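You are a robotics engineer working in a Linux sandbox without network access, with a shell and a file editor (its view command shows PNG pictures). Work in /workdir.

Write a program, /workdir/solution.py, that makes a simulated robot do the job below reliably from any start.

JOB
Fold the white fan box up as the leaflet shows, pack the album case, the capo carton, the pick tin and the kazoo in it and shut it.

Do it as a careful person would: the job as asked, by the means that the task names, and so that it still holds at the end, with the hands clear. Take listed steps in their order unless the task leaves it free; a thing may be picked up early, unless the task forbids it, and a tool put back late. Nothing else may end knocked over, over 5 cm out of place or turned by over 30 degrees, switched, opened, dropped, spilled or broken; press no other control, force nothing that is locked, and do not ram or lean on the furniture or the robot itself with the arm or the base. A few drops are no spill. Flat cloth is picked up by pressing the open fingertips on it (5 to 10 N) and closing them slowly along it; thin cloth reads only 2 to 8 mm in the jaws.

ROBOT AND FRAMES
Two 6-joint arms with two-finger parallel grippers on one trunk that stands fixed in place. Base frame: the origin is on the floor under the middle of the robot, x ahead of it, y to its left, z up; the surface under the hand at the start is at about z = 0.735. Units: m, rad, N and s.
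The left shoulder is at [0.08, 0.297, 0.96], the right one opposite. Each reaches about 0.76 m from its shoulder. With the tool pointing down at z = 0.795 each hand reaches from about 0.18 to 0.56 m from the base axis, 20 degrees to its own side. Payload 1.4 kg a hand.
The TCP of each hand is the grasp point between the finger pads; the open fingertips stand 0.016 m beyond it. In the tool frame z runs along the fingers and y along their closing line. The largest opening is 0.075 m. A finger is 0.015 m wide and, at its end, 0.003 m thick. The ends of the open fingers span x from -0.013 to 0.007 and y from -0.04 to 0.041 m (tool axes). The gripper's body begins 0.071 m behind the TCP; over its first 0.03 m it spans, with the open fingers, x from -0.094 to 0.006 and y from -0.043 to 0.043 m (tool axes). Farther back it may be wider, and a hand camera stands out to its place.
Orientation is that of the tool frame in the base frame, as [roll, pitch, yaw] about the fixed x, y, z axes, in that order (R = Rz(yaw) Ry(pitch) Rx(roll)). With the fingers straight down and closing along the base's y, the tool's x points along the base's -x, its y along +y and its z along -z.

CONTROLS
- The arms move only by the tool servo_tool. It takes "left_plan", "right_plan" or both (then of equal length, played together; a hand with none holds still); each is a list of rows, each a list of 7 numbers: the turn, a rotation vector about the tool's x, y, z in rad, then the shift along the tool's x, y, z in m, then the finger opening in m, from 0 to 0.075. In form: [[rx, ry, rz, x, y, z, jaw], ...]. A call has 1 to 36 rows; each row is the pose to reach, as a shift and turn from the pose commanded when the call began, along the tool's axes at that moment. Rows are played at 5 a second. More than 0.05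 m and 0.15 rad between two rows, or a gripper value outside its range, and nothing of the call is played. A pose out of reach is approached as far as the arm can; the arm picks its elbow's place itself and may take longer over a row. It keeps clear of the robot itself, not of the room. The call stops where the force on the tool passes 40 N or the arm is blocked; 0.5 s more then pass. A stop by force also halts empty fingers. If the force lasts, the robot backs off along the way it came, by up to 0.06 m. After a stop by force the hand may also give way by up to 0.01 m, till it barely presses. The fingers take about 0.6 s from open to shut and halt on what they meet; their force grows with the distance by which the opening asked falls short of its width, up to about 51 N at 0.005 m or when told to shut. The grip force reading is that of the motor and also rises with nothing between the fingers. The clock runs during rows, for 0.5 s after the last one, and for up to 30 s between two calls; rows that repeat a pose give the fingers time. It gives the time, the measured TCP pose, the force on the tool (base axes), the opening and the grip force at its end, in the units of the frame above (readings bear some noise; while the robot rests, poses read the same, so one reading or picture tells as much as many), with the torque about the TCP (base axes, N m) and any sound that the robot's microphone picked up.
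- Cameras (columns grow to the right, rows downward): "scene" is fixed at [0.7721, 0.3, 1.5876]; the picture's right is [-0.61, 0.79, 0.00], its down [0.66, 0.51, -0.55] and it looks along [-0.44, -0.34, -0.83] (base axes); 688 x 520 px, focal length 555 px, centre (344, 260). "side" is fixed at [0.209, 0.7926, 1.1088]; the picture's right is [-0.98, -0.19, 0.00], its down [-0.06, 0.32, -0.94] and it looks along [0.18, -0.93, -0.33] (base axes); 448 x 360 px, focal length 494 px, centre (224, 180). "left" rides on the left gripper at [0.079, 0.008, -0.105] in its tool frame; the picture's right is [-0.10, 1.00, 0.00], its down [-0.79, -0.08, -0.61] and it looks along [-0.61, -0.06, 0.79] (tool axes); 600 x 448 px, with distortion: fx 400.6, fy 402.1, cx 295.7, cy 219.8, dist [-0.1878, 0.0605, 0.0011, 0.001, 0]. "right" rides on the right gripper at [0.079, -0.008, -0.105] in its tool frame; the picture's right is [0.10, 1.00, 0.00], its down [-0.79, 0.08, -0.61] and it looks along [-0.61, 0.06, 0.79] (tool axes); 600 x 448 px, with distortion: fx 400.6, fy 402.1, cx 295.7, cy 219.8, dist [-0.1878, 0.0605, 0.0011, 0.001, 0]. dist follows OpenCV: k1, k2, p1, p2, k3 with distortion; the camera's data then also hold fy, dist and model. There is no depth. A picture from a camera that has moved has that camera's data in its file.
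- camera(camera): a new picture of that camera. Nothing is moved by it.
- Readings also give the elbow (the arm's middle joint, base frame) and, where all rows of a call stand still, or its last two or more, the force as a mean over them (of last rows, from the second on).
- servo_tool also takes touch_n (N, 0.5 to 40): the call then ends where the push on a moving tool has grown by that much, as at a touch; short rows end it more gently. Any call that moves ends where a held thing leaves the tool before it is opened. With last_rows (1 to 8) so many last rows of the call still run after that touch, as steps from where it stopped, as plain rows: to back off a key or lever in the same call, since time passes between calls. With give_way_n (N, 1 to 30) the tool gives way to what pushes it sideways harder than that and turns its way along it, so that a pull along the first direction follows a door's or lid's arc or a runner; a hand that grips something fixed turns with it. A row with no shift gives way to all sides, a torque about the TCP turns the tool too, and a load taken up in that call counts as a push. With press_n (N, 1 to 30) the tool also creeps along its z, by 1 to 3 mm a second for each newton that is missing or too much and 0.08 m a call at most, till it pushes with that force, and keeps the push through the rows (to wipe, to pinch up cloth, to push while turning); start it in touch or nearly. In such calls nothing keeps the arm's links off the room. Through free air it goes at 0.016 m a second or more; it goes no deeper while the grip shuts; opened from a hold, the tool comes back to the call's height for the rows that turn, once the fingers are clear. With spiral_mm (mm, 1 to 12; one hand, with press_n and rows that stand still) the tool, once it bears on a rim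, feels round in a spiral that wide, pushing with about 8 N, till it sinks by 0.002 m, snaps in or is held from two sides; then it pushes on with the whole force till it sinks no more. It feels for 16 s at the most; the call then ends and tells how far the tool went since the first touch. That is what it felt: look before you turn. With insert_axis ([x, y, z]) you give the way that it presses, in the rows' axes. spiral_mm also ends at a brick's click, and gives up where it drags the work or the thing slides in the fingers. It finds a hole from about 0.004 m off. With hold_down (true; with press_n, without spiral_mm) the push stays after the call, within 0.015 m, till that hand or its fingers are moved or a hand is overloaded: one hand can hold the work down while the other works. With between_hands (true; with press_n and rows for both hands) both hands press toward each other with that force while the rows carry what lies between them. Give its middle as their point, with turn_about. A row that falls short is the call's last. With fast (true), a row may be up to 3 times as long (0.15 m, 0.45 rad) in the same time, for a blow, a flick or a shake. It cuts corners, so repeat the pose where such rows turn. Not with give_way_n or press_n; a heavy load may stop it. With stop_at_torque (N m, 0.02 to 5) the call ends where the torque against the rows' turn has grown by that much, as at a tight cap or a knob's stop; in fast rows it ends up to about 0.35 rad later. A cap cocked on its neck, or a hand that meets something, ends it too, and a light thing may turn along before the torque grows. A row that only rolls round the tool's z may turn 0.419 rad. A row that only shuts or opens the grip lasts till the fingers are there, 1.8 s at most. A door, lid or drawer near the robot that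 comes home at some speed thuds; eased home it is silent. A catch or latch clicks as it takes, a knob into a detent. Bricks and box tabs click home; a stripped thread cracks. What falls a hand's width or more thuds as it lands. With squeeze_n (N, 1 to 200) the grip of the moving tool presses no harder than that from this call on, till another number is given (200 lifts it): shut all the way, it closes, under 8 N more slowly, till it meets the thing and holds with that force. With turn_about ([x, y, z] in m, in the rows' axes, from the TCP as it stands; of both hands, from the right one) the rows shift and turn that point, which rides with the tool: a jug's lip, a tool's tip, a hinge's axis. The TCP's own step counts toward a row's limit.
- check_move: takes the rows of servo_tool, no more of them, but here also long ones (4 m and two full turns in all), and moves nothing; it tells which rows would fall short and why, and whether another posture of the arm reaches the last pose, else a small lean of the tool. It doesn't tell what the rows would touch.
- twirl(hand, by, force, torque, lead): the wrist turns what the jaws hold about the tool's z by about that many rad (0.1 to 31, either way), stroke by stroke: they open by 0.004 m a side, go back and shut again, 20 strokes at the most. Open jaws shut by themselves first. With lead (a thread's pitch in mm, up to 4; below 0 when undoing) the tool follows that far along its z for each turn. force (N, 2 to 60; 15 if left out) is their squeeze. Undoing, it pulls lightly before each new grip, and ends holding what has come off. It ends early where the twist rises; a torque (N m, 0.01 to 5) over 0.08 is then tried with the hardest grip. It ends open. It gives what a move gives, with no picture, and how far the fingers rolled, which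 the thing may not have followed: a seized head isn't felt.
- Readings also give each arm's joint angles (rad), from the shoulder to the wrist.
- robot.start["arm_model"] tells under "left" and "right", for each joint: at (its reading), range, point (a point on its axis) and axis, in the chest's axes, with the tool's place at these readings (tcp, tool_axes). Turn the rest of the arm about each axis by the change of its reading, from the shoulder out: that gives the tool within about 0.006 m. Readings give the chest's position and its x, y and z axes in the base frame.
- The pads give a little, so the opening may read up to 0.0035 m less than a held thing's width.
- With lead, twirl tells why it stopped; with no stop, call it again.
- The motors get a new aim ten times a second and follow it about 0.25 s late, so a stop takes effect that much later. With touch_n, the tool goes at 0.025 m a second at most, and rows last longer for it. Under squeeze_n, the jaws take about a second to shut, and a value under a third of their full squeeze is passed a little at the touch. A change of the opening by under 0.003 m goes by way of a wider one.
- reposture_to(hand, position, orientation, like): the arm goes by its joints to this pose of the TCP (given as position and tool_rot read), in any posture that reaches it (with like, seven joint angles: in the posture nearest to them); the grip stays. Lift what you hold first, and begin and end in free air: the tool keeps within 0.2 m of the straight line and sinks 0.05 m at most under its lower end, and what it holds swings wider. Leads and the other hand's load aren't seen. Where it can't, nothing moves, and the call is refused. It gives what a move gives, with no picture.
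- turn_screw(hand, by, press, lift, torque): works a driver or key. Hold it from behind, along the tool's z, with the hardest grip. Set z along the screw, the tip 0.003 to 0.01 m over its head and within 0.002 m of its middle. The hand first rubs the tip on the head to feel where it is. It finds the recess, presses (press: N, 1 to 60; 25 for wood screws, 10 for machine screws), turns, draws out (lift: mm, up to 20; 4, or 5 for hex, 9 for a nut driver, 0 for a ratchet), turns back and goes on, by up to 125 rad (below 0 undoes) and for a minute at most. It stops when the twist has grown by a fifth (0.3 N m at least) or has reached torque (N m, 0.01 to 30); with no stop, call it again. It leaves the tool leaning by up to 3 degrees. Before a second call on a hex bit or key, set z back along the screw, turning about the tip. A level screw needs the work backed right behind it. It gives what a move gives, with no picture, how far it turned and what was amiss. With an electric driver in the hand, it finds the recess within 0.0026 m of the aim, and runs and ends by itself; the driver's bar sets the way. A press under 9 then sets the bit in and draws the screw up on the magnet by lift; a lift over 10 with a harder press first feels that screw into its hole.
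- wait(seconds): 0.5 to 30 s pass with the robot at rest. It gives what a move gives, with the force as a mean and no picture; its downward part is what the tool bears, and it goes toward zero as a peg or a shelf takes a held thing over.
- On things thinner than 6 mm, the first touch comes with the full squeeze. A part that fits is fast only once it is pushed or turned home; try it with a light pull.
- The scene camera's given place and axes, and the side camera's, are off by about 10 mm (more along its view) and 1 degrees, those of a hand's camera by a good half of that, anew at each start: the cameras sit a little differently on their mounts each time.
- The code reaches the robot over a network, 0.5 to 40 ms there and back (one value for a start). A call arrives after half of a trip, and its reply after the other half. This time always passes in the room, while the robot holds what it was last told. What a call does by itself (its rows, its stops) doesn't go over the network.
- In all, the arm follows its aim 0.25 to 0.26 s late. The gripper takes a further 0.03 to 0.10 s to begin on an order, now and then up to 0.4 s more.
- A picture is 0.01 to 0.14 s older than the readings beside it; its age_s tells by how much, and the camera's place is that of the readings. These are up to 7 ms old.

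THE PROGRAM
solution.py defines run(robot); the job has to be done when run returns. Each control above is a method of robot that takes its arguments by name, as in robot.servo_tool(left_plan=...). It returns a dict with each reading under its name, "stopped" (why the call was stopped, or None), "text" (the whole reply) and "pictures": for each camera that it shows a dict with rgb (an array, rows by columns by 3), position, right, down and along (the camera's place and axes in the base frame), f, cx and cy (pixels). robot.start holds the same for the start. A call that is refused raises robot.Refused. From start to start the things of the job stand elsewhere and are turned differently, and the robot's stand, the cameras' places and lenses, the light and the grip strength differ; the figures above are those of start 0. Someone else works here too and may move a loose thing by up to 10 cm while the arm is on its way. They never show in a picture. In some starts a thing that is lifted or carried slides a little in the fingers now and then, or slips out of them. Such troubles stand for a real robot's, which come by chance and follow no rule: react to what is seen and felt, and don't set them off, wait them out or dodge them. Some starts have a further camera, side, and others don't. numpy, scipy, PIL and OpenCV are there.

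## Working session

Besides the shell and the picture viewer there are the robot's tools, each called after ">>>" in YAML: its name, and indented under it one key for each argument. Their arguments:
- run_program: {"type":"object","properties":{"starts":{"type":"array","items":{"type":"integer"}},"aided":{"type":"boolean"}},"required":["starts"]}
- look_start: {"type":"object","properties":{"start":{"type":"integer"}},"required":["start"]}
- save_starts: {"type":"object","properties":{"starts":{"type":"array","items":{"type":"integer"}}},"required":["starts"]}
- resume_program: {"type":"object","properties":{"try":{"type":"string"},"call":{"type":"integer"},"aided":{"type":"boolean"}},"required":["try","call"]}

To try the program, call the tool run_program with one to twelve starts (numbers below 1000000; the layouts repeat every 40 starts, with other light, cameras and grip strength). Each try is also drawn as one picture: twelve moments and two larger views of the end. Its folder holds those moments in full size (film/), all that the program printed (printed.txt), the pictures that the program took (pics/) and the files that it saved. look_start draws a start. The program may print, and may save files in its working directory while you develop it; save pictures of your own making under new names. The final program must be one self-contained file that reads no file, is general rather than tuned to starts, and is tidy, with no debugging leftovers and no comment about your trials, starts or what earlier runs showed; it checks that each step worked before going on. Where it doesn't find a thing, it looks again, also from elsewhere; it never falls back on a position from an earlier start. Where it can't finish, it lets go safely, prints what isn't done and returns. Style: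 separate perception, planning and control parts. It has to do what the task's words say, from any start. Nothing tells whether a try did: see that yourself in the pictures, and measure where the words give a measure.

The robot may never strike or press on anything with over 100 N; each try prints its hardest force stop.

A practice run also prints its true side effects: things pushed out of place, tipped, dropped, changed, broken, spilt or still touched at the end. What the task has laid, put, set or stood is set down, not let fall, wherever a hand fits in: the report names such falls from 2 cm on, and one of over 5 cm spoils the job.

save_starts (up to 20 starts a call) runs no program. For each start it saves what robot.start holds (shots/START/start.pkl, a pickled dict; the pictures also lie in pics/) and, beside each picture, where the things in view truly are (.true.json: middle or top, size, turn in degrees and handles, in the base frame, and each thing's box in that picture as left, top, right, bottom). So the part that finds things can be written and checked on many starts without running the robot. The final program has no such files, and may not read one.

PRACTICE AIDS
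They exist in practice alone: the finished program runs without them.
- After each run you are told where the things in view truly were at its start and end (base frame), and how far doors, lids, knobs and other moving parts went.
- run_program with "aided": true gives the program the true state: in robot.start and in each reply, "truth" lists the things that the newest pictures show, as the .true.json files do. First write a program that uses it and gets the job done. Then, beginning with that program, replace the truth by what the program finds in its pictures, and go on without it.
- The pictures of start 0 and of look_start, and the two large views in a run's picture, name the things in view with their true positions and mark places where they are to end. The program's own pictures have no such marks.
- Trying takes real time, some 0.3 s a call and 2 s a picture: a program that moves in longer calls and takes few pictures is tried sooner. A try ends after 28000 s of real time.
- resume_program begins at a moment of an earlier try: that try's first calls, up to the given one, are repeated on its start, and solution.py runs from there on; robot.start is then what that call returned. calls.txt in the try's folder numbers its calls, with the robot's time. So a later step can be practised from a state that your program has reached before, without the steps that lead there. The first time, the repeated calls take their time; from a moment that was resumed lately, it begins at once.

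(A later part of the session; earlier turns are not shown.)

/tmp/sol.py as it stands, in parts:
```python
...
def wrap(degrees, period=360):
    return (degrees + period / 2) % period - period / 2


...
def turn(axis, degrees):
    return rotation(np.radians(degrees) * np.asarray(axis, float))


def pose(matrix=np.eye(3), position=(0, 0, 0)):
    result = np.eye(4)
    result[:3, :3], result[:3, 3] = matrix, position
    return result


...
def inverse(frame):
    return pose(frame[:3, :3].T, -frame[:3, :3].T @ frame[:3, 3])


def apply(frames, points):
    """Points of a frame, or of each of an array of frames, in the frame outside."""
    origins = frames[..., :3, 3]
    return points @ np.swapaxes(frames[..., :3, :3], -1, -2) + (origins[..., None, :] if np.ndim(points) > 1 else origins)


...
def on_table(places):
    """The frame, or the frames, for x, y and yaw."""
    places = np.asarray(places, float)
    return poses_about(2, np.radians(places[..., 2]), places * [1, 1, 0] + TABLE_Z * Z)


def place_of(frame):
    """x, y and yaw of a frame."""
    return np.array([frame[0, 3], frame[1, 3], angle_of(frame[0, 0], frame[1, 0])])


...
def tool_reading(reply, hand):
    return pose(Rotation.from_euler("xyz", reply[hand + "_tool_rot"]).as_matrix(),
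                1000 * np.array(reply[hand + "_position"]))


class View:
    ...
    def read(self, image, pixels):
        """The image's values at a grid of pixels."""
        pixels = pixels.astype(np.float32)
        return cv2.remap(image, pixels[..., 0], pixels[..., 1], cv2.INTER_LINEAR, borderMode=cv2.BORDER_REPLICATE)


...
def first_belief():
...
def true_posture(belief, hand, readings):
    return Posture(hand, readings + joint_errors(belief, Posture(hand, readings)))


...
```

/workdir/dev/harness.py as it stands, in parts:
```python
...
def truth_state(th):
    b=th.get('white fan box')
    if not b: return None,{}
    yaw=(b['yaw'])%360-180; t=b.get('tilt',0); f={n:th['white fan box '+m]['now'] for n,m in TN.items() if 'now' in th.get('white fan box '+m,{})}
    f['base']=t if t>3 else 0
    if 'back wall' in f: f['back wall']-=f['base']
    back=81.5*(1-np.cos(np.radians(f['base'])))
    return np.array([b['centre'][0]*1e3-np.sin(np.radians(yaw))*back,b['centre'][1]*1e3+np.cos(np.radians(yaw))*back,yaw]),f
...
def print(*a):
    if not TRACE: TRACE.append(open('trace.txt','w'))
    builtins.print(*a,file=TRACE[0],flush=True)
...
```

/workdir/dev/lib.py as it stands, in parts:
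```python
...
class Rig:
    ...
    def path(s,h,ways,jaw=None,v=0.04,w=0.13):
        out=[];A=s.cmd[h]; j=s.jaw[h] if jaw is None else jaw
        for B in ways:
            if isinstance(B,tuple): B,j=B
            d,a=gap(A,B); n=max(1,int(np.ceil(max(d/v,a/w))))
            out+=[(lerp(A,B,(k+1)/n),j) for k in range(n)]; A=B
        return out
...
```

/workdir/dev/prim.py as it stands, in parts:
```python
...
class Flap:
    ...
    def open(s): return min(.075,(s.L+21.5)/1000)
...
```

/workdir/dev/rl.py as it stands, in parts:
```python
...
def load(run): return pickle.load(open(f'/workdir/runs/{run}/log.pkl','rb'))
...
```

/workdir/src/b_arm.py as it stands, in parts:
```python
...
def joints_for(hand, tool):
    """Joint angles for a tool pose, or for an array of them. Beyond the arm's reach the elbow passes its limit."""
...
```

```bash
cd /workdir && grep -n "step @" runs/102_start15/trace.txt | tail -12; tail -40 runs/102_start15/trace.txt | cut -c1-260
```

```text
 [318] sc+r box [ 397 -131    1] e[-5.1  0.5  0.3] F=21/22 nbe=82/85
 [324] sc+r box [ 397 -129    1] e[-4.7  0.9  0.2] F=34/35
   Bender-r(f1 l0)
 [332] sc+r box [ 397 -130    1] e[-4.8  0.2  0.5] F=66/67
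wings @332 t874
tray @332 t874
   Leveller-l(f-1 l18)
 [338] sc+l box [ 397 -130    2] e[-4.2  0.4  1. ] T=0/0 BW=36/33
album case @338 t888
   l(f-1 l29 t0) l(f-1 l29 t6)
 [352] l albu 0.78 e[-2 -1 -7] inbox[  8 -34  13  -1] tilt0
capo carton @352 t920
   l(f-1 l15 t0) l(f-1 l15 t0)
 [364] l capo 0.95 e[-1  0  0] inbox[-29  32  14 -90] tilt0
pick tin @364 t946
   l(f-1 l7 t-12) l(f-1 l15 t12)
 [376] l pick 0.81 e[-5  0  1] inbox[-38 -38  12  -1] tilt0
kazoo @376 t974
   l(f-1 l29 t0) l(f-1 l29 t6)
  [387] ['set_down:140'] left hand out of reach, approached as far as the arm can: row 1 (row 1: the arm can't take that pose from this posture; short by 0.0 m and 0.052 rad)
  interrupted: a pose was out of reach
 [392] sc+l+r box [ 396 -128    0] e[-3.4  0.3 -0. ] fbe=83/84
   l(f-1 l29 t12) l(f-1 l29 t12)
 [394] l kazo 0.79 e[ -1 -28   3] inbox[ 76 -18  13  -4] tilt88
   l(f-1 l15 t36) l(f-1 l15 t18)
 [396] l kazo 0.77 e[  0 -24   9] inbox[ 76 -18  13  -4] tilt88
 [398] l kazo 0.83 e[  5 -17   5] inbox[ 76 -18  13  -4] tilt88
 [404] l LOST box [ 396 -128    0] e[-19.4   6.3   1. ] 
 [405] sc box [ 396 -133    0] e[-18.9   1.2   0.6] 
 [409] l LOST box [ 396 -133    0] e[-19.9   1.2   0.6] 
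 [409] l kazo 0.87 e[  2 -15   3] inbox[68 -2 15 -6] tilt180
   l(f-1 l29 t18) l(f-1 l29 t12)
 [411] l kazo 0.90 e[  0 -22   1] inbox[68 -2 15 -6] tilt180
 [413] l kazo 0.88 e[-10 -29   0] inbox[68 -2 15 -6] tilt180
  interrupted: a finger finds no room beside the kazoo
 [420] sc+l+r LOST box [ 396 -133    0] e[-44.9  25.2  11.6] 
 [423] sc+l+r LOST box [ 396 -133    0] e[-44.9  25.2  11.6] 
 [430] r box [ 438 -153  -12] e[-2.7  4.8  0.1] fw=93/95
impatient
end @ 430
```

```bash
cd /workdir && grep -n "step @" runs/102_start16/trace.txt | tail -12; tail -45 runs/102_start16/trace.txt | cut -c1-260
```

```text
wings @397 t944
tray @397 t944
   Leveller-l(f-1 l18)
 [403] sc+l box [ 380 -176   -5] e[-8.5 -2.3 -0.1] T=-0/0 BW=36/34
album case @403 t958
   l(f-1 l29 t0) l(f-1 l29 t18)
 [417] l albu 0.80 e[-10   0   1] inbox[ 12 -36  13  -2] tilt0
capo carton @417 t990
   l(f-1 l22 t0) l(f-1 l22 t-6)
 [429] l box [ 381 -177   -7] e[-7.4 -6.  -1. ] 
 [429] l capo 0.89 e[-4 -4 -2] inbox[-25  26  14 -90] tilt0
pick tin @429 t1015
   l(f-1 l29 t0) l(f-1 l29 t6)
 [441] l pick 0.82 e[-6 -5  0] inbox[-36 -36  12   2] tilt0
kazoo @441 t1044
   l(f-1 l29 t0) l(f-1 l29 t18)
 [453] l box [ 377 -171   -7] e[-6.1 -0.1 -0.9] 
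 [453] l kazo 0.76 e[ -1 -16   3] inbox[ 78 -20  13   0] tilt88
   l(f-1 l37 t36) l(f-1 l29 t18)
 [455] l kazo 0.76 e[  2 -40   5] inbox[ 78 -20  13   0] tilt88
   r(f1 l0 t-6) r(f1 l0 t0)
 [458] r kazo 0.73 e[-18   1  -3] inbox[ 78 -20  13   0] tilt88
contents @458 t1082
 [461] l albu 0.52 e[-15  -6   0] inbox[ 28 -39  13  -2] tilt0
 [461] l capo 0.79 e[-8 -5 -4] inbox[-25  25  14 -90] tilt0
 [461] l pick unseen inbox[-36 -36  12   1] tilt0
 [461] l kazo 0.90 e[ -4 -13   7] inbox[ 78 -20  13   0] tilt88
 [462] l pick unseen inbox[-36 -36  12   1] tilt0
 [465] r pick 0.78 e[-12   1   0] inbox[-36 -36  12   1] tilt0
   r(f-1 l15 t0) r(f1 l15 t0)
 [467] r kazo 0.60 e[-12 -12   1] inbox[ 78 -20  13   0] tilt88
lid @467 t1102
   Tucker-l(f-1 l18) LidPusher-r(f-1 l20)
 [487] sc+r box [ 381 -164   -6] e[-9.  -4.4 -0.4] BW=72/69 L=57/56 F=64/67 fbe=84/88 fw=90/94 nw=90/91
 [491] l+r LOST box [ 381 -164   -6] e[-9.  -4.4 -0.4] L=57/46
 [494] sc+l+r box [ 384 -161   -8] e[-6.4 -0.9 -2.5] 
  interrupted: the right hand has slipped
 [501] sc+l+r LOST box [ 384 -161   -8] e[-28.4 -18.9 -14.5] IW=98/94 BW=89/66 L=92/47 F=87/67 nbe=86/107
 [504] sc+l+r LOST box [ 384 -161   -8] e[-28.4 -18.9 -14.5] 
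 [508] sc box [ 404 -145    5] e[-8.2 -2.5 -1.5] BW=52/51 L=47/47 F=66/67
 [512] l+r box [ 404 -144    5] e[-8.3 -1.6 -1.3] fbe=81/87
   Tucker-l(f-1 l10) LidPusher-r(f-1 l30)
  interrupted: the right hand has slipped
EXC Unfinished("the step with the lid didn't succeed") ['step:75', 'insist:38']
end @ 514
```

```bash
cd /workdir && python dev/lc.py 102_start15 377 394 | cut -c1-240; echo; python dev/lc.py 102_start16 442 453 | cut -c1-240
```

```text
377 get_over:100 t978  L tip[ 58. 329. 110.] aim[ 60. 329. 112.] F[ 2. -0. -0.] w47.1 g0 R tip[-120. -263.  251.] aim[-122. -263.  249.] F[0. 0. 1.] w30.1 g0 | [ 398. -128.    0.] e [-5.  1. -0.]  
379 get_over:107 t980  L tip[ 54. 277.  51.] aim[ 56. 277.  54.] F[-0.  0.  1.] w47.1 g0 | [ 398. -128.    0.] e [-5.  1. -0.]  
381 take_good:119 t983  L tip[ 52. 268.  11.] aim[ 55. 267.  12.] F[-1.  1.  6.] w46.9 g0 | [ 398. -128.    0.] e [-5.  1. -0.]  
382 take_good:124 t986  L tip[ 55. 267.  11.] aim[ 55. 267.  12.] F[1. 0. 4.] w21.1 g20 | [ 398. -128.    0.] e [-5.  1. -0.]  
383 carry_good:131 t992  L tip[ 49. -10.  76.] aim[ 51. -11.  78.] F[-2.  2. -0.] w21.1 g19 | [ 398. -128.    0.] e [-5.  1. -0.]  
385 carry_good:131 t994  L tip[53. -9. 38.] aim[ 55. -11.  43.] F[-1.  0.  0.] w21.1 g20 R tip[-121. -263.  251.] aim[-123. -263.  249.] F[1. 0. 0.] w30.1 g0 | [ 398. -128.    0.] e [-6.  2.  0.]  
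386 carry_good:131 t996  L tip[ 59. -15.  24.] aim[ 57. -14.   7.] F[-1.  2. 10.] w21.1 g19 | [ 399. -128.    0.] e [-7.  2.  0.] BW=34 
387 set_down:140 t998  L tip[ 62. -19.  30.] aim[ 42.  56. 117.] F[-1.  0. -0.] w26.6 g0 | [ 399. -128.    0.] e [-7.  2.  0.]  
388 insist:30 t998  L tip[ 62. -19.  31.] aim[ 62. -19.  30.] F[ 1. -0.  0.] w26.6 g0 R tip[-122. -263.  251.] aim[-123. -263.  249.] F[ 0. -1.  0.] w30.1 g0 | [ 399. -128.    0.] e [-7.  2.  0.]  
389 insist:30 t1002  L tip[ 56.   6. 111.] aim[ 57.   7. 113.] F[ 1.  0. -2.] w51.7 g0 | [ 399. -128.    0.] e [-7.  2.  0.]  
393 get_over:100 t1005  L tip[ 26.  52. 107.] aim[ 26.  50. 108.] F[ 1. -2.  0.] w34.8 g0 R tip[-124. -262.  252.] aim[-125. -263.  250.] F[-0.  0.  0.] w30.1 g0 | [ 399. -128.    0.] e [-3.  0. -0.]  

442 get_over:100 t1047  L tip[ 84. 348. 108.] aim[ 81. 345. 112.] F[-1.  0.  0.] w47.5 g0 R tip[ -78. -224.  254.] aim[ -81. -225.  249.] F[-0. -0.  0.] w30.1 g0 | [ 383. -171.   -6.] e [-6. -5. -1.]  
444 get_over:107 t1050  L tip[ 82. 292.  52.] aim[ 83. 293.  54.] F[0. 0. 1.] w47.5 g0 | [ 383. -171.   -6.] e [-6. -5. -1.]  
446 take_good:119 t1052  L tip[ 79. 286.  11.] aim[ 83. 286.  12.] F[-0.  1.  5.] w47.4 g0 | [ 383. -171.   -6.] e [-6. -5. -1.]  
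447 take_good:124 t1055  L tip[ 82. 286.  11.] aim[ 83. 286.  12.] F[-2.  1.  4.] w20.8 g18 | [ 383. -171.   -6.] e [-6. -5. -1.]  
448 carry_good:131 t1062  L tip[ 39. -12.  76.] aim[ 40. -11.  80.] F[-1. -0.  0.] w20.2 g19 | [ 383. -171.   -6.] e [-6. -5. -1.]  
450 carry_good:131 t1063  L tip[ 51. -10.  42.] aim[ 52. -11.  45.] F[-2.  1. -0.] w20.2 g19 R tip[ -77. -226.  254.] aim[ -80. -226.  249.] F[-0. -1. -1.] w30.1 g0 | [ 383. -171.   -6.] e [-6. -4. -1.]  
451 carry_good:131 t1066  L tip[ 61. -18.  28.] aim[ 56. -13.   9.] F[-1.  2.  8.] w20.2 g19 | [ 383. -171.   -6.] e [-6. -4. -1.]  
452 set_down:140 t1070  L tip[  9.  58. 117.] aim[  9.  57. 119.] F[-1.  0. -2.] w27.2 g0 | [ 383. -171.   -6.] e [-6. -4. -1.]  
```

```bash
cd /workdir && python dev/lc.py 102_start16 467 502 | cut -c1-300; ls runs/102_start16 runs/102_start16/film
```

```text
468 shut_lid:293 t1109  L tip[-173.  544.  249.] aim[-173.  544.  249.] F[1. 0. 1.] w75.0 g0 R tip[   9. -287.  138.] aim[  11. -288.  139.] F[-1.  1. -0.] w2.0 g0 | [ 383. -171.   -6.] e [-6. -0. -1.]  
469 shut_lid:293 t1113  L tip[  3.  98. 110.] aim[  6.  95. 112.] F[ 0. -0.  0.] w10.7 g0 | [ 383. -171.   -6.] e [-6. -0. -1.]  
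472 shut_lid:297 t1116  L tip[ 1. 83. 49.] aim[ 6. 81. 52.] F[-1.  3. 15.] w11.5 g4 R tip[   9. -276.   87.] aim[  11. -278.   89.] F[-0.  0. -0.] w2.0 g0 | [ 384. -173.   -7.] e [-9.  1. -0.]  
473 shut_lid:299 t1124  L tip[ 1. 82. 50.] aim[ 6. 81. 52.] F[-2.  5. 13.] w11.4 g3 R tip[  6. -38. 101.] aim[ 11. -37. 105.] F[ 1. -0.  3.] w2.2 g0 | [ 384. -173.   -7.] e [-9.  1. -0.] BW=90 L=46 
474 shut_lid:301 t1126  L tip[  6. 114.  87.] aim[  6. 112.  89.] F[ 0.  0. -0.] w1.6 g0 R tip[  6. -39. 100.] aim[ 11. -37. 105.] F[ 0. -1.  2.] w2.2 g1 | [ 384. -173.   -7.] e [-9.  1. -0.]  
475 shut_lid:302 t1127  R tip[  6. -31.  91.] aim[ 11. -29.  96.] F[-0. -1.  3.] w1.9 g0 | [ 384. -173.   -7.] e [-9.  1. -0.] fbe=90 L=58 
476 shut_lid:306 t1128  L tip[ 4. 86. 86.] aim[ 6. 88. 89.] F[-1.  3.  0.] w1.4 g0 | [ 384. -173.   -7.] e [-9.  1. -0.] F=70 
477 shut_lid:306 t1130  L tip[ 3. 77. 80.] aim[ 6. 80. 89.] F[-2.  5. -2.] w1.3 g0 | [ 384. -172.   -7.] e [-9.  0. -0.] F=84 
478 shut_lid:306 t1131  L tip[ 2. 69. 77.] aim[ 6. 72. 89.] F[ 0.  4. -3.] w1.3 g0 | [ 384. -172.   -7.] e [-9.  0. -0.] F=97 
479 shut_lid:306 t1132  L tip[ 2. 66. 73.] aim[ 6. 71. 81.] F[ 0.  3. -3.] w1.3 g0 R tip[  6. -26.  88.] aim[ 11. -25.  89.] F[-1. -8. 11.] w1.8 g0 | [ 384. -170.   -6.] e [-9. -2. -1.] F=106 L=60 
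480 shut_lid:306 t1134  L tip[ 1. 64. 69.] aim[ 6. 71. 73.] F[ 0.  5. -2.] w1.1 g0 R tip[  6. -23.  82.] aim[ 11. -22.  83.] F[-1. -6. 10.] w1.8 g0 | [ 384. -169.   -6.] e [-9. -3. -1.] F=114 L=66 
481 shut_lid:306 t1135  L tip[-1. 71. 58.] aim[ 6. 71. 69.] F[ 3.  3. -2.] w0.8 g0 R tip[  5. -21.  74.] aim[ 11. -19.  76.] F[-1. -6. 12.] w1.7 g0 | [ 384. -169.   -6.] e [-9. -3. -1.] F=106 L=74 
482 shut_lid:306 t1137  L tip[-1. 71. 58.] aim[ 6. 71. 69.] F[ 1.  6. -0.] w0.2 g0 R tip[  6. -20.  69.] aim[ 11. -17.  69.] F[-2. -9. 18.] w1.4 g0 | [ 384. -169.   -6.] e [-9. -3. -1.] L=79 
483 shut_lid:308 t1139  L tip[  6. 194. 130.] aim[  6. 194. 131.] F[ 1. -2. -1.] w1.6 g0 R tip[  7. -17.  69.] aim[ 11. -17.  65.] F[-2. -4. 12.] w1.4 g0 | [ 385. -167.   -6.] e [-10.  -5.  -1.] nbe=90 F=97 
484 shut_lid:309 t1144  R tip[  7. -17.  67.] aim[ 11. -16.  56.] F[-3. -8. 24.] w1.1 g0 | [ 386. -166.   -6.] e [-11.  -6.  -1.]  
485 shut_lid:310 t1146  R tip[ 12. -17. 163.] aim[ 11. -16. 166.] F[ 1.  1. -1.] w2.0 g0 | [ 390. -160.   -6.] e [-15. -12.  -1.] fbe=88 F=67 BW=69 L=56 
488 shut_lid:293 t1150  L tip[  4. 187. 130.] aim[  4. 187. 131.] F[ 2. -0. -0.] w1.6 g0 R tip[   9. -289.  136.] aim[  11. -288.  139.] F[-1.  1. -0.] w2.0 g0 | [ 390. -160.   -6.] e [-9. -4. -0.] L=46 
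489 shut_lid:293 t1152  L tip[  5.  96. 110.] aim[  6.  95. 112.] F[-0. -1.  2.] w10.6 g0 | [ 390. -160.   -6.] e [-9. -4. -0.]  
495 shut_lid:297 t1156  L tip[-1. 81. 49.] aim[ 6. 81. 52.] F[-1.  4. 14.] w11.4 g4 R tip[  10. -167.  169.] aim[  11. -168.  170.] F[ 0. -1.  2.] w2.0 g0 | [ 390. -161.   -6.] e [-6.  0. -2.] WT=82 IW=97 
496 shut_lid:299 t1161  L tip[ 4. 85. 50.] aim[ 6. 81. 52.] F[-2.  7. 16.] w11.2 g3 R tip[ 29. -42. 137.] aim[ 11. -37. 105.] F[ -5. -14.  20.] w2.5 g3 | [ 408. -156.    4.] e [-24.  -5. -12.] WT=85 IW=94 BW=64 L=59 
497 insist:30 t1165  L tip[ -7. 115. 125.] aim[ -9. 117. 126.] F[-2.  0. -1.] w35.8 g0 R tip[ 34. -38. 123.] aim[ 11. -37. 105.] F[-0. -3.  8.] w2.3 g2 | [ 411. -145.    5.] e [-27. -16. -14.] nbe=107 nw=90 BW=66 
498 insist:30 t1169  L tip[ -5. 116. 126.] aim[ -9. 117. 126.] F[-1. -0. -1.] w35.8 g0 R tip[ 15. -71. 197.] aim[ 14. -69. 197.] F[-1.  0. -1.] w27.0 g0 | [ 412. -142.    6.] e [-28. -19. -14.] L=47 
runs/102_start16:
album_case.pkl
back_wall.pkl
calls.txt
capo_carton.pkl
contents.pkl
far_back_ear.pkl
far_front_ear.pkl
far_wall.pkl
far_wing.pkl
film
film.png
flap.pkl
front_wall.pkl
inner_wall.pkl
kazoo.pkl
lid.pkl
log.pkl
near_back_ear.pkl
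near_front_ear.pkl
near_wall.pkl
near_wing.pkl
pick_tin.pkl
pics
printed.txt
solution.py
src
trace.txt
tray.pkl
wall_top.pkl
wings.pkl

runs/102_start16/film:
00_0s.png
01_51s.png
02_92s.png
03_238s.png
04_374s.png
05_564s.png
06_701s.png
07_796s.png
08_875s.png
09_1009s.png
10_1153s.png
11_1200s.png
```

```bash
cd /workdir && cat dev/x_held.py; cat dev/harness.py | sed -n 1,110p
```

```text
import sys,pickle,glob; sys.path[:0]=['/workdir/src','/workdir/dev']; sys.dont_write_bytecode=True
from o_job import *
run=glob.glob(f'/workdir/runs/{sys.argv[1]}*')[0]; L=pickle.load(open(run+'/log.pkl','rb'))['looks']
ims=[]
for n in sys.argv[2:]:
    l=[l for l in L if l['n']==int(n)][0]; cam,(pic,rd)=l['views'][0]; ims.append(cv2.resize(cv2.imdecode(pic['rgb'],1),(450,336)))
while len(ims)%3: ims.append(ims[0]*0)
cv2.imwrite('/workdir/dev/v/a.png',np.vstack([np.hstack(ims[i:i+3]) for i in range(0,len(ims),3)])[...,::-1])
"""development wrapper: logging, truth comparison, checkpoints"""
import sys,pickle,time,traceback,types,os,shutil,glob
import numpy as np
np.set_printoptions(precision=1,suppress=True,linewidth=200)
TN={'far wall':'left side','near wall':'right side','far front ear':'left front ear','far back ear':'left back ear','near front ear':'right front ear','near back ear':'right back ear','far wing':'left lid wing','near wing':'right lid wing','flap':'lid flap','front wall':'front wall','wall top':'wall top','inner wall':'inner wall','back wall':'back wall','lid':'lid'}
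SH={'far wall':'FS','near wall':'NS','far front ear':'ffe','far back ear':'fbe','near front ear':'nfe','near back ear':'nbe','far wing':'fw','near wing':'nw','flap':'F','front wall':'FW','wall top':'WT','inner wall':'IW','back wall':'BW','lid':'L','base':'T'}
def truth_state(th):
    b=th.get('white fan box')
    if not b: return None,{}
    yaw=(b['yaw'])%360-180; t=b.get('tilt',0); f={n:th['white fan box '+m]['now'] for n,m in TN.items() if 'now' in th.get('white fan box '+m,{})}
    f['base']=t if t>3 else 0
    if 'back wall' in f: f['back wall']-=f['base']
    back=81.5*(1-np.cos(np.radians(f['base'])))
    return np.array([b['centre'][0]*1e3-np.sin(np.radians(yaw))*back,b['centre'][1]*1e3+np.cos(np.radians(yaw))*back,yaw]),f
import builtins
TRACE=[]
def print(*a):
    if not TRACE: TRACE.append(open('trace.txt','w'))
    builtins.print(*a,file=TRACE[0],flush=True)
class Proxy:
    def __init__(s,robot): s.r=robot; s.start=robot.start; s.Refused=robot.Refused; s.n=0; s.th={}; s.calls=[]; s.note(robot.start)
    def note(s,r): s.th.update({t['name']:t for t in r.get('truth',[])}); s.now={t['name'] for t in r.get('truth',[])}
    def __getattr__(s,name):
        def call(**k):
            r=getattr(s.r,name)(**k); s.n+=1; s.note(r)
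            fr=[f'{f.name}:{f.lineno}' for f in traceback.extract_stack()[:-1] if f.filename.endswith(('m_fold.py','n_pack.py','o_job.py'))][-1:]
            s.calls.append(dict(n=s.n,name=name,at=fr,r={a:b for a,b in r.items() if a not in('pictures','truth')},truth=truth_state(s.th),aim={h:s.job.rig.aimed(h).tool for h in('left','right')} if hasattr(s,'job') and 'job' in s.__dict__ else None,box=s.job.tracker.box if 'job' in s.__dict__ else None,belief=s.job.tracker.belief.mean.copy() if 'job' in s.__dict__ else None))
            for l in r.get('text','').split('\n'):
                if l.startswith(('stopped','heard')) or 'out of reach' in l: print(f'  [{s.n}]',fr,l[:150])
            return r
        return call
def launch(robot,resume=None,until=None,cheat=False,hook=None,verbose=0,patience=99,calls=9999):
    os.makedirs('src',exist_ok=True)
    for f in glob.glob('/workdir/src/*.py'): shutil.copy(f,'src')
    sys.path.insert(0,os.path.abspath('src')); sys.dont_write_bytecode=True
    import o_job as J
    P=Proxy(robot); looks=[]
    if resume:
        st=pickle.load(open(resume,'rb')); P.start=dict(robot.start,**st['readings']); P.start['pictures']={c:None for c in st['cams']}; P.n=st['n']; P.th=st['th']
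    job=J.Job(P); P.job=job
    if resume:
        job.tracker.__dict__.update(st['tracker']); job.rig.arms=st['arms']; job.planner.room=st['room']; job.planner.maps=st['maps'] if st.get('ver')==VER() else {}
        job.list_steps_order=st['order']; job.planner.stages={n:job.planner.stages[n] for n in (*[o for o in st['order'] if o in job.planner.stages],*job.planner.stages)}
        keep=dict(job.planner.stages); al={s[0]:s for s in job.list_steps()}; job.planner.stages=keep; job.steps=[al[n] for n in al if n not in st['done']]
        for k,v in st.get('extra',{}).items(): setattr(job,k,v)
    done=list(st['done']) if resume else []
    T=job.tracker; correct=T.correct
    def logged(views,doubts=()):
        before=pickle.dumps(T.__dict__ and {k:v for k,v in T.__dict__.items() if not callable(v)}); ok=correct(views,doubts); tb,tf=truth_state(P.th)
        looks.append(dict(n=P.n,tracker=before,views=[(v.camera,v.src) for v in views],doubts=doubts,truth=(tb,tf),ok=ok,th=dict(P.th)))
        f=T.folds; last=logged.__dict__.setdefault('last',{}); ch=[n for n in f if abs(f[n]-last.get(n,0))>4 or (n in tf and abs(f[n]-tf[n])>4 and abs(f[n]-tf[n]-last.get('e'+n,0))>2)]
        for n in ch: last[n]=f[n]; last['e'+n]=f[n]-tf.get(n,f[n])
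        e=T.belief['box']-tb if tb is not None else np.zeros(3); jump=np.abs(e-last.get('e',np.zeros(3)))*[1,1,2]; last['e']=e
        if ch or not ok or jump.max()>3 or verbose: print(f" [{P.n}] {'+'.join(v.camera[0]+v.camera[1]*(v.camera[0]=='s') for v in views)} {'' if ok else 'LOST '}box {T.belief['box'].round().astype(int)} e{e}",' '.join(f"{SH[n]}={f[n]:.0f}"+(f"/{tf[n]:.0f}" if n in tf else '') for n in ch))
        if cheat and tb is not None:
            for n in tf:
                if abs(f[n]-tf[n])>9: T.belief.reset(n,tf[n],3); print('   cheat',n)
        return ok
    T.correct=logged
    def view(camera):
        pic=P.camera(camera=camera)['pictures'][camera]; v=J.View(camera,pic,job.rig.readings); import cv2
        v.src=({k:(cv2.imencode('.png',np.asarray(x))[1] if k=='rgb' else x) for k,x in pic.items()},{k:x for k,x in job.rig.readings.items() if k not in('pictures','truth')}); return v
    job.rig.view=view
    insist=job.insist
    def step(name,skill,tries):
        pickle.dump(dict(tracker={k:v for k,v in T.__dict__.items() if not callable(v)},arms=job.rig.arms,room=job.planner.room,maps=job.planner.maps,ver=VER(),order=list(job.planner.stages),done=list(done),n=P.n,th=P.th,cams=job.fixed_cameras,readings={k:x for k,x in job.rig.readings.items() if k not in('pictures','truth')},extra={k:getattr(job,k) for k in('goods','handled','settled','released') if hasattr(job,k)}),open(name.replace(' ','_')+'.pkl','wb'))
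        if name==until: raise SystemExit
        print(f'{name} @{P.n} t{job.rig.readings.get("time",0):.0f}')
        def tried(n):
            count.append(1)
            if len(count)>patience+{'wall':8,'wing':10,'flap':8}.get(n.split()[-1],0)*(n not in('front wall','back wall','inner wall')) or P.n>calls: print('impatient'); raise SystemExit
            try: return skill(n)
            except J.Interrupted as e: print('  interrupted:',str(e)[:60]); raise
        count=[]
        insist(name,tried,tries); done.append(name)
    job.insist=step
    carry=job.carry
    def carried(goal): print('  carry to',goal); return carry(goal)
    job.carry=carried
    gr=job.get_ready
    def ready(task):
        parts=gr(task); d=' '.join(describe(p) for p in parts)
        if d!=ready.__dict__.get('d'): print('  ',d)
        ready.d=d; return parts
    job.get_ready=ready
    ng=job.note_good
    def noted(good,view,middle,span):
        s=ng(good,view,middle,span); t=P.th.get(good.name); o=''
        if s and t: o=f" e{np.r_[s.frame[:2,3]-np.array(t['centre'][:2])*1e3,J.wrap(J.place_of(s.frame)[2]-t['yaw']-90,180)].round().astype(int)}"
        tb=truth_state(P.th)[0]
        if t and tb is not None:
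            q=J.apply(J.inverse(J.on_table(tb)),np.array(t['centre'])*1e3)
            if np.abs(q[:2]).max()<100: o+=f" inbox{np.r_[q,J.wrap(t['yaw']+90-tb[2]+45,180)-45].round().astype(int)} tilt{t.get('tilt')}"
        looks.append(dict(n=P.n,good=good.name,tracker=pickle.dumps({k:v for k,v in T.__dict__.items() if not callable(v)}),views=[(view.camera,view.src)],middle=middle,span=span,th=dict(P.th)))
        if verbose or not s or 'inbox' in o or (t and np.abs(s.frame[:2,3]-np.array(t['centre'][:2])*1e3).max()>12): print(f" [{P.n}] {view.camera[0]} {good.name[:4]} "+(f"{s.score:.2f}"+o if s else 'unseen'+o))
        return s
    job.note_good=noted
    ph=job.planner.plan_handling
    def planned(good,frame):
        parts=ph(good,frame); print('  ',' '.join(describe(p)[8:] for p in parts)); return parts
    job.planner.plan_handling=planned
    if hook: hook(job,J,P)
    try: job.work(); job.clear_hands(); print('DONE')
    except SystemExit: pass
    except Exception as e: m=('EXC',repr(e),[f'{f.name}:{f.lineno}' for f in traceback.extract_tb(e.__traceback__)][2:]); print(*m); builtins.print(*m)
    finally: pickle.dump(dict(looks=looks,calls=P.calls),open('log.pkl','wb')); print('end @',P.n)
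def describe(p):
    s=f'{type(p).__name__}-{p.hand[0]}'
    if hasattr(p,'stance'): return s+f'(f{p.stance.facing} l{p.stance.lean:.0f}'+(f' t{p.tilt})' if hasattr(p,'good') else ')')
    a=p.axes; return s+'(y%.0f %.0f %.0f)'%(np.degrees(np.arctan2(-a[0,1],a[1,1])),*np.degrees(np.arcsin(a[:2,2])))
```

```bash
cd /workdir && cat > dev/t_kaz.py <<'E'
import sys,pickle,glob; sys.path[:0]=['/workdir/src','/workdir/dev']; sys.dont_write_bytecode=True
from o_job import *
from harness import truth_state
np.set_printoptions(precision=0,suppress=True,linewidth=220)
name=sys.argv[2] if len(sys.argv)>2 else 'kazoo'
for run in sorted(glob.glob(f'/workdir/runs/{sys.argv[1]}')):
    try: L=pickle.load(open(run+'/log.pkl','rb'))
    except Exception: continue
    tr=open(run+'/trace.txt').read().split('\n')
    st=[i for i,l in enumerate(tr) if l.startswith(name+' @')]
    if not st: continue
    n0=int(tr[st[0]].split('@')[1].split()[0]); sty=[l for l in tr[st[0]:] if '(f' in l and ' t' in l][:1]
    calls=[c for c in L['calls'] if c['n']>n0 and c['name']!='camera']
    def tip(c,h='left'):
        b=first_belief(); b.mean[:]=c['belief']; return apply(true_posture(b,h,joints_for(h,tool_reading(c['r'],h))).tool,TIP_Z*Z)
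    grab=[c for c in calls if c['at'] and c['at'][0].startswith('take_good')]
    if not grab: continue
    rel=[c for c in calls if c['at'] and c['at'][0].startswith('set_down')]
    if not rel: continue
    rel=rel[0]; g=[c for c in grab if c['n']<rel['n']][-1]; down=[c for c in calls if c['n']<rel['n']][-1]
    h=min(HANDS,key=lambda h:tip(g,h)[2])
    lk=[l for l in L['looks'] if l['n']<=g['n'] and name in l['th']][-1]; t=lk['th'][name]
    fr=pose(turn(Z,t['yaw']+90),np.array(t['centre'])*1e3); off=apply(inverse(fr),tip(g,h))
    after=[l for l in L['looks'] if l['n']>rel['n']][0]; t2=after['th'][name]; tb=truth_state(after['th'])[0]
    q=apply(inverse(on_table(tb)),np.array(t2['centre'])*1e3)
    print(run[-11:],sty[0].strip() if sty else '','grip off',off,'tip down',apply(inverse(on_table(down['truth'][0])),tip(down,h)),'after',q,'tilt',t2.get('tilt'),'yaw',round(wrap(t2['yaw']+90-tb[2],180)),'fbe %.0f FS %.0f BW %.0f'%tuple(down['truth'][1][k] for k in('far back ear','far wall','back wall')))
E
python dev/t_kaz.py '10[12]*' ; python dev/t_kaz.py '09[789]*'; python dev/x_held.py 102_start15 384 394; cp dev/v/a.png dev/v/b.png; python dev/x_held.py 102_start16 449 453; python -c "
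import cv2,numpy as np
a=cv2.imread('/workdir/dev/v/a.png')[:,:900];b=cv2.imread('/workdir/dev/v/b.png')[:,:900];cv2.imwrite('/workdir/dev/v/a.png',np.vstack([b,a]))"
```

```text
101_start19 l(f1 l29 t-30) l(f-1 l29 t6) grip off [-13. -24.  -2.] tip down [ 54. -17.  20.] after [61. -2. 15.] tilt 0 yaw -5 fbe 84 FS 89 BW 36
101_start27 l(f-1 l29 t6) l(f-1 l29 t0) grip off [-16. -12. -10.] tip down [ 47. -10.   7.] after [57.  1. 15.] tilt 0 yaw 0 fbe 83 FS 90 BW 25
101_start28 l(f-1 l29 t18) l(f-1 l29 t18) grip off [ -6. -31.  -8.] tip down [ 49. -25.  10.] after [54.  1. 15.] tilt 0 yaw -4 fbe 84 FS 89 BW 32
101_start38 l(f-1 l29 t0) l(f-1 l29 t0) grip off [-16.   4. -13.] tip down [53. -6.  5.] after [53. -9. 15.] tilt 0 yaw -3 fbe 84 FS 89 BW 33
102_start15 l(f-1 l29 t0) l(f-1 l29 t6) grip off [ -3.  -4. -10.] tip down [ 53. -13.  24.] after [ 76. -18.  13.] tilt 88 yaw -4 fbe 84 FS 89 BW 34
102_start16 l(f-1 l29 t0) l(f-1 l29 t18) grip off [ -9.  -8. -10.] tip down [ 55. -23.  28.] after [ 78. -20.  13.] tilt 88 yaw 0 fbe 83 FS 89 BW 32
102_start17 l(f-1 l29 t12) l(f-1 l29 t6) grip off [-13.  17. -11.] tip down [58. -1.  7.] after [ 56. -17.  15.] tilt 0 yaw -1 fbe 84 FS 89 BW 36
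102_start20 l(f-1 l22 t0) l(f-1 l22 t0) grip off [ -1. -20. -12.] tip down [ 49. -20.  22.] after [67.  1. 13.] tilt 88 yaw 2 fbe 89 FS 89 BW 35
102_start26 l(f-1 l15 t0) l(f-1 l15 t0) grip off [ -7.   7. -15.] tip down [53. -6.  5.] after [ 52. -10.  15.] tilt 0 yaw 0 fbe 84 FS 89 BW 35
102_start28 l(f-1 l29 t18) l(f-1 l29 t0) grip off [ -6. -19.  -8.] tip down [ 47. -25.  11.] after [ 55. -14.  15.] tilt 0 yaw -2 fbe 89 FS 89 BW 36
102_start35 l(f-1 l29 t18) l(f-1 l29 t12) grip off [-13.  14. -11.] tip down [58. -6.  7.] after [ 56. -16.  15.] tilt 0 yaw -2 fbe 84 FS 89 BW 36
102_start38 l(f-1 l29 t0) l(f-1 l29 t0) grip off [-11.   8. -12.] tip down [57. -9.  6.] after [ 50. -14.  15.] tilt 0 yaw 2 fbe 83 FS 89 BW 31
/102_start8 l(f-1 l29 t0) l(f-1 l29 t18) grip off [ -1.  11. -13.] tip down [63. -4.  7.] after [ 58. -16.  15.] tilt 0 yaw 0 fbe 84 FS 89 BW 34
/097_start1 l(f-1 l15 t0) l(f-1 l15 t18) grip off [ -1. -19. -11.] tip down [ 52. -24.   7.] after [53. -3. 15.] tilt 0 yaw -2 fbe 87 FS 91 BW 30
097_start13 l(f1 l29 t0) l(f-1 l29 t0) grip off [  1. -13. -12.] tip down [ 52. -13.   4.] after [55. -1. 15.] tilt 0 yaw 1 fbe 84 FS 89 BW 33
097_start19 l(f1 l29 t-30) l(f-1 l29 t6) grip off [ -9. -17.  -4.] tip down [ 53. -11.  15.] after [62.  0. 15.] tilt 0 yaw -4 fbe 84 FS 89 BW 32
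/097_start3 l(f-1 l29 t0) l(f-1 l29 t6) grip off [ -0. -24. -12.] tip down [ 45. -18.   5.] after [55.  2. 15.] tilt 0 yaw -1 fbe 84 FS 89 BW 38
/097_start5 l(f1 l29 t0) l(f-1 l29 t0) grip off [ -5. -10. -13.] tip down [57. -5.  3.] after [52.  8. 15.] tilt 0 yaw -3 fbe 84 FS 89 BW 32
/097_start6 l(f1 l22 t-6) l(f-1 l22 t0) grip off [-10.  -9. -13.] tip down [ 49. -10.   5.] after [56. -6. 15.] tilt 0 yaw -4 fbe 86 FS 90 BW 36
```

View /workdir/dev/v/a.png

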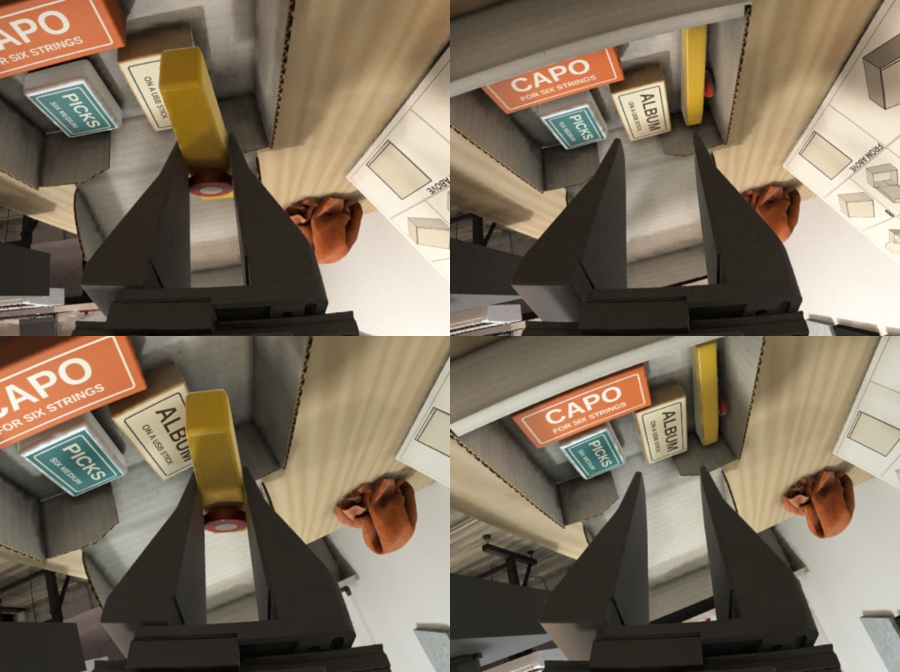

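```bash
cd /workdir && cat > dev/t_shift.py <<'E'
import sys,pickle,glob; sys.path[:0]=['/workdir/src','/workdir/dev']; sys.dont_write_bytecode=True
from o_job import *
from harness import truth_state
for run in sorted(glob.glob(f'/workdir/runs/{sys.argv[1]}')):
    try: L=pickle.load(open(run+'/log.pkl','rb'))
    except Exception: continue
    tr=open(run+'/trace.txt').read().split('\n')
    if not any(l.startswith('kazoo @') for l in tr): continue
    print(run[-11:])
    for name,nxt in (('album case','capo carton'),('capo carton','pick tin'),('pick tin','kazoo'),('kazoo','contents')):
        i=[i for i,l in enumerate(tr) if l.startswith(name+' @')]; j=[i for i,l in enumerate(tr) if l.startswith(nxt+' @')]
        if not i or not j: continue
        n=int(tr[j[0]].split('@')[1].split()[0]); sty=[l for l in tr[i[0]:j[0]] if '(f' in l and ' t' in l]
        l=[l for l in L['looks'] if l['n']<=n][-1]; tb=truth_state(l['th'])[0]; s=''
        for g in GOODS:
            t=l['th'].get(g)
            if t:
                q=apply(inverse(on_table(tb)),np.array(t['centre'])*1e3)
                if np.abs(q[:2]).max()<100: s+=f" {g[:3]}({q[0]:4.0f},{q[1]:4.0f},{wrap(t['yaw']+90-tb[2]+45,180)-45:3.0f})"
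        b=[c for c in L['calls'] if c['n']<=n][-1]
        print('   ',s.ljust(76),sty[0].strip().split(') ')[-1] if sty else '',len(sty),'e',(place_of(b['box'])-tb).round())
E
python dev/t_shift.py '10[12]*'
```

```text
101_start19
     alb(  10, -38, -1)                                                          l(f-1 l29 t6) 1 e [-13.  -0.  -1.]
     alb(  10, -40, -1) cap( -28,  31,-92)                                       l(f-1 l15 t0) 1 e [-10.  -4.  -1.]
     alb(  16, -40, -2) cap( -27,  31,-92) pic( -44, -35,  0)                    l(f-1 l29 t0) 1 e [-6. -3. -1.]
     alb(  15, -40, -2) cap( -27,  32,-92) pic( -44, -35, -1) kaz(  61,  -2, -5) l(f-1 l29 t6) 1 e [-6. -2. -2.]
101_start27
     alb(  11, -39,  2)                                                          l(f-1 l29 t0) 1 e [-10.   1.   1.]
     alb(  11, -39,  2) cap( -27,  30,-90)                                       l(f-1 l0 t0) 1 e [-9. -2.  0.]
     alb(  11, -40,  2) cap( -27,  30,-90) pic( -46, -34,  1)                    l(f-1 l22 t0) 1 e [-9. -0.  0.]
     alb(  11, -40,  2) cap( -27,  30,-90) pic( -46, -34,  1) kaz(  57,   1,  0) l(f-1 l29 t0) 1 e [-9.  1.  1.]
101_start28
     alb(   5, -44, -1)                                                          l(f-1 l29 t12) 1 e [ -9. -11.  -2.]
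     alb(   6, -42,  0) cap( -30,  32,-91)                                       l(f-1 l22 t0) 1 e [ -8. -11.  -3.]
     alb(  10, -41, -2) cap( -29,  32,-91) pic( -47, -33, -1)                    l(f-1 l29 t0) 1 e [ -7. -11.  -3.]
     alb(   7, -42,  2) cap( -30,  32,-90) pic( -46, -34,  0) kaz(  54,   1, -4) l(f-1 l29 t18) 1 e [ -8. -10.  -2.]
101_start38
     alb(   6, -42,  0)                                                          l(f-1 l29 t6) 1 e [-8.  9.  2.]
     alb(   7, -40, -3) cap( -42,  28,-90)                                       l(f-1 l0 t-12) 2 e [-2. -1.  1.]
     alb(  18, -40, -5) cap( -40,  29,-90) pic( -42, -32,  0)                    l(f-1 l29 t0) 1 e [0. 6. 1.]
     alb(   7, -40,  3) cap( -42,  27,-89) pic( -43, -33,  0) kaz(  53,  -9, -3) l(f-1 l29 t0) 1 e [-8.  3.  2.]
102_start15
     alb(   8, -34, -1)                                                          l(f-1 l29 t6) 1 e [-7.  3.  0.]
     alb(  11, -41,  0) cap( -29,  32,-90)                                       l(f-1 l15 t0) 1 e [-4. -4.  1.]
     alb(  29, -39, -1) cap( -30,  32,-90) pic( -38, -38, -1)                    l(f-1 l15 t12) 1 e [-3.  2.  1.]
102_start16
     alb(  12, -36, -2)                                                          l(f-1 l29 t18) 1 e [-9. -1.  0.]
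     alb(  21, -44,  9) cap( -25,  26,-90)                                       l(f-1 l22 t-6) 1 e [-7. -5.  1.]
     alb(  23, -42,  6) cap( -25,  26,-90) pic( -36, -36,  2)                    l(f-1 l29 t6) 1 e [-3. -7. -0.]
     alb(  28, -39, -2) cap( -25,  25,-90) pic( -36, -36,  1) kaz(  78, -20,  0) l(f-1 l29 t18) 3 e [-6. -0. -1.]
102_start17
     alb(   9, -36, -1)                                                          l(f-1 l29 t0) 1 e [2. 9. 1.]
     alb(  12, -43,  4) cap( -15,  30,-91)                                       l(f-1 l15 t0) 1 e [3. 6. 2.]
     alb(  13, -42,  2) cap( -14,  31,-92) pic( -47, -29,  1)                    l(f-1 l22 t0) 1 e [3. 9. 1.]
     alb(  13, -42,  2) cap( -14,  31,-92) pic( -47, -29,  1) kaz(  56, -17, -1) l(f-1 l29 t6) 1 e [ 3. 10.  1.]
102_start20
     alb(   7, -39,  0)                                                          l(f-1 l15 t0) 1 e [ -6. -10.  -2.]
     alb(   9, -41,  0) cap( -23,  31,-90)                                       l(f-1 l15 t0) 1 e [ -4. -14.  -2.]
     alb(  19, -38,-15) cap( -24,  33,-90) pic( -44, -31,  0)                    l(f-1 l15 t0) 1 e [-3. -2.  1.]
     alb(  19, -37,-15) cap( -24,  33,-90) pic( -44, -30,  0) kaz(  67,   1,  2) l(f-1 l22 t0) 2 e [ -5. -10.  -2.]
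102_start26
     alb(   6, -32,  1)                                                          l(f-1 l15 t0) 1 e [2. 6. 1.]
     alb(   8, -36,  2) cap( -25,  34,-89)                                       l(f-1 l15 t0) 1 e [-0.  5.  1.]
     alb(   8, -35,  3) cap( -26,  33,-89) pic( -48, -31,  2)                    l(f-1 l8 t0) 1 e [1. 6. 2.]
     alb(   9, -36,  3) cap( -26,  33,-89) pic( -48, -31,  2) kaz(  52, -10,  0) l(f-1 l15 t0) 1 e [-1.  3.  2.]
102_start28
     alb(   8, -38,  0)                                                          l(f-1 l29 t0) 1 e [-12.  -7.  -2.]
     alb(   8, -38,  0) cap( -25,  32,-90)                                       l(f-1 l8 t0) 1 e [ -9. -10.  -2.]
     alb(   9, -38,  0) cap( -25,  31,-90) pic( -47, -36,  0)                    l(f-1 l22 t0) 1 e [-9. -8. -2.]
     alb(   9, -38,  0) cap( -25,  31,-90) pic( -47, -36,  0) kaz(  55, -14, -2) l(f-1 l29 t0) 1 e [ -9. -10.  -2.]
102_start35
     alb(  10, -41,  0)                                                          l(f-1 l29 t12) 1 e [-2.  7.  1.]
     alb(  11, -40,  1) cap( -21,  29,-90)                                       l(f-1 l15 t-6) 1 e [-0.  1.  2.]
     alb(  14, -40, -2) cap( -20,  28,-91) pic( -41, -42,  0)                    l(f-1 l29 t6) 1 e [2. 4. 2.]
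     alb(  11, -41,  1) cap( -20,  28,-91) pic( -41, -42,  0) kaz(  56, -16, -2) l(f-1 l29 t12) 1 e [-1.  3.  2.]
102_start38
     alb(  10, -47,  0)                                                          l(f-1 l29 t0) 1 e [-6.  6.  2.]
     alb(  10, -44,  0) cap( -21,  31,-89)                                       l(f-1 l15 t0) 1 e [-3.  2.  3.]
     alb(  16, -44, -9) cap( -21,  31,-89) pic( -44, -37,  0)                    l(f-1 l22 t0) 1 e [-2.  4.  1.]
     alb(   5, -40, -3) cap( -24,  31,-89) pic( -47, -37,  0) kaz(  50, -14,  2) l(f-1 l29 t0) 1 e [-8.  1.  3.]
/102_start8
     alb(   8, -37, -1)                                                          l(f-1 l29 t18) 1 e [6. 8. 1.]
     alb(  10, -40,  1) cap( -23,  27,-90)                                       l(f-1 l22 t-6) 1 e [6. 3. 2.]
     alb(  13, -41,  0) cap( -22,  28,-90) pic( -40, -37,  0)                    l(f-1 l29 t6) 1 e [9. 5. 1.]
     alb(  11, -41,  2) cap( -22,  27,-90) pic( -40, -38,  0) kaz(  58, -16,  0) l(f-1 l29 t18) 1 e [8. 6. 1.]
```

```bash
cd /workdir && grep -n "def finger_points" -B12 -A22 src/b_arm.py; grep -n "def plan_handling" -B3 -A62 src/j_planner.py; grep -n "def handling_task" -A25 src/j_planner.py
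```

```text
100-    for _ in range(5):
101-        free = (joints > low) & (joints < high)
102-        if free.all():
103-            break
104-        posture = Posture(hand, np.clip(joints, low, high))
105-        tip = apply(posture.tool, TIP_Z * Z)
106-        slopes = np.hstack([np.cross(posture.axes, tip - posture.places), 40 * posture.axes]) * free[:, None]
107-        miss = np.r_[apply(wanted, TIP_Z * Z) - tip, 40 * rotation_vector(wanted[:3, :3] @ posture.tool[:3, :3].T)]
108-        joints = posture.joints + np.linalg.lstsq(slopes.T, miss, rcond=None)[0]
109-    return np.clip(joints, low, high)
110-
111-
112:def finger_points(opening, sign, heights=FINGER_SECTIONS[:, 0]):
113-    """Corners of one finger, a blade that widens from its tip, in the tool frame."""
114-    backs, thicknesses = (np.interp(-heights, -FINGER_SECTIONS[:, 0], FINGER_SECTIONS[:, k]) for k in (1, 2))
115-    return np.array([(x, sign * (opening / 2 + y), z) for z, back, thickness in zip(heights, backs, thicknesses)
116-                     for x in (6, back) for y in (0, thickness)], float)
117-
118-
119-def hand_blocks(opening):
120-    """Blocks that hold a gripper from the roots of its fingers on, in the tool frame."""
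121-    roots = ((-94, -opening / 2 - 27, -90), (-22, opening / 2 + 27, -54))
122-    return [roots] + [(low, high) for link, low, high in ARM_BLOCKS if link == "tool"]
123-
124-
125-def block_points(low, high, spacing):
126-    """Points on the edges of a block."""
127-    points = grid(*(np.linspace(a, b, 2 + int((b - a) / spacing)) for a, b in zip(low, high)))
128-    return points[(np.isclose(points, low) | np.isclose(points, high)).sum(1) > 1]
129-
130-
131-BLOCK_POINTS = [block_points(low, high, 40) for _, low, high in ARM_BLOCKS]
132-
133-
134-def arm_distance(first, second):
251-            best = max(best, (worth, parts), key=lambda option: option[0])
252-        return best
253-
254:    def plan_handling(self, good, frame):
255-        """The best parts to pick a good from a frame and to set it into its slot; none if no hand can do both."""
256-        box, options = self.tracker.box, [(-14.0, ())]
257-        for task in (self.stages[good.name][0], placing_task(good, "right")):
258-            parts = task.teams[0][0]
259-            for lean in {part.stance.lean for part in parts}:
260-                placing = replace(task, teams=[[[part for part in parts if part.stance.lean == lean]]])
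261-                worth, (placer,) = self.choose(placing, box[None])
262-                if worth > 0:
263-                    other, (picker,) = self.choose(picking_task(good, inverse(box) @ frame, placer), box[None])
264-                    options.append((min(worth, other) * (1 + 0.02 * (worth + other)) if other > 0 else other, (picker, placer)))
265-            if max(worth for worth, _ in options) > 0:
266-                break
267-        return max(options, key=lambda option: option[0])[1]
268-
269-    def way_over(self, start, end):
270-        """A way between two places of a good that stays low but over the box, and turns the way that the wrist can."""
271-        tools = [handler.at(HIGH_CARRY - handler.rest[2, 3]).tool for handler in (start, end)]
272-        spin = place_of(tools[1] @ inverse(tools[0]))[2]
273-        path = max((spun_between(*tools, degrees) for degrees in (spin, spin - 360 * np.sign(spin))),
274-                   key=lambda poses: min(-40, reach_margin(joints_for(start.hand, self.tracker.box @ poses)).min()))
275-        gaps = np.linalg.norm(card_points(self.tracker.folds)[:, :2] - path[:, None, :2, 3], axis=-1).min(1)
276-        first, *ways = (Way(shifted(tool, dip * Z), stride=25)
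277-                        for tool, dip in zip(path, np.interp(gaps, (95, 130), (0, LOW_CARRY - HIGH_CARRY))))
278-        return [start.at(3, (0, 0), rows=2), start.at(22, stride=12), replace(first, stride=12), *ways, Way(rows=2)]
279-
280-    def rate(self, tasks, place):
281-        return min(self.choose(task, on_table([place]))[0] for task in tasks)
282-
283-    def best_place(self, tasks, later, folds):
284-        """The worth and the place of the box, folded as it is, that is best for tasks and good for the later stages."""
285-        worths = np.min([self.room_margins(folds, on_table(PLACES))] + [self.hopes(task) for task in tasks], 0)
286-        if not pinching_task(folds).teams[0][0]:
287-            turns = np.abs(PLACES[:, 2] - self.tracker.belief["box"][2])
288-            worths[turns > turns.min() + 1] = -np.inf
289-        gains, lasting = -0.005 * np.linalg.norm((PLACES - self.tracker.belief["box"]) * [1, 1, 4], axis=1), worths
290-        for stage in later:
291-            lasting = np.min([lasting] + [self.hopes(task) for task in stage], 0)
292-            gains += 0.2 * np.clip(lasting, 0, 15)
293-        best = (-np.inf, -np.inf, None)
294-        for index in np.argsort(-(worths + gains))[:12]:
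295-            if worths[index] + gains[index] <= best[0]:
296-                break
297-            worth = min(worths[index], self.rate(tasks, PLACES[index]))
298-            best = max(best, (worth + gains[index], worth, PLACES[index]), key=lambda option: option[0])
299-        return best[1:]
300-
301-    def plan_carry(self, goal, folds, extra_cost):
302-        """The part that slides the box farthest toward the goal, and the places on its way."""
303-        start = self.tracker.belief["box"]
304-        pinching, dragging = (pinching_task(folds), goal - start), (dragging_task(folds), (goal - start) * [1, 1, 0])
305-        for (task, step), share in ((pinching, 1), (pinching, 0.7), (dragging, 1), (pinching, 0.4), (dragging, 0.5), (pinching, 0.2)):
306-            places = np.linspace(start, start + share * step, 5)
307-            worth, parts = self.choose(task, on_table(places), extra_cost)
308-            if worth > 2 and length(step) > (8 if task is pinching[0] else 14):
309-                return parts[0], places
310-        return None, None
311-
312-    def route(self, posture, goal, other, opening):
313-        """The least gap and the poses of a way by the joints that bows up as far as needed to keep clear."""
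314-        end = joints_for(posture.hand, goal)
315-        count = 2 + int(np.abs(end - posture.joints).max() / 0.1)
316-        shares = np.linspace(0, 1, count + 1)[:, None]
```

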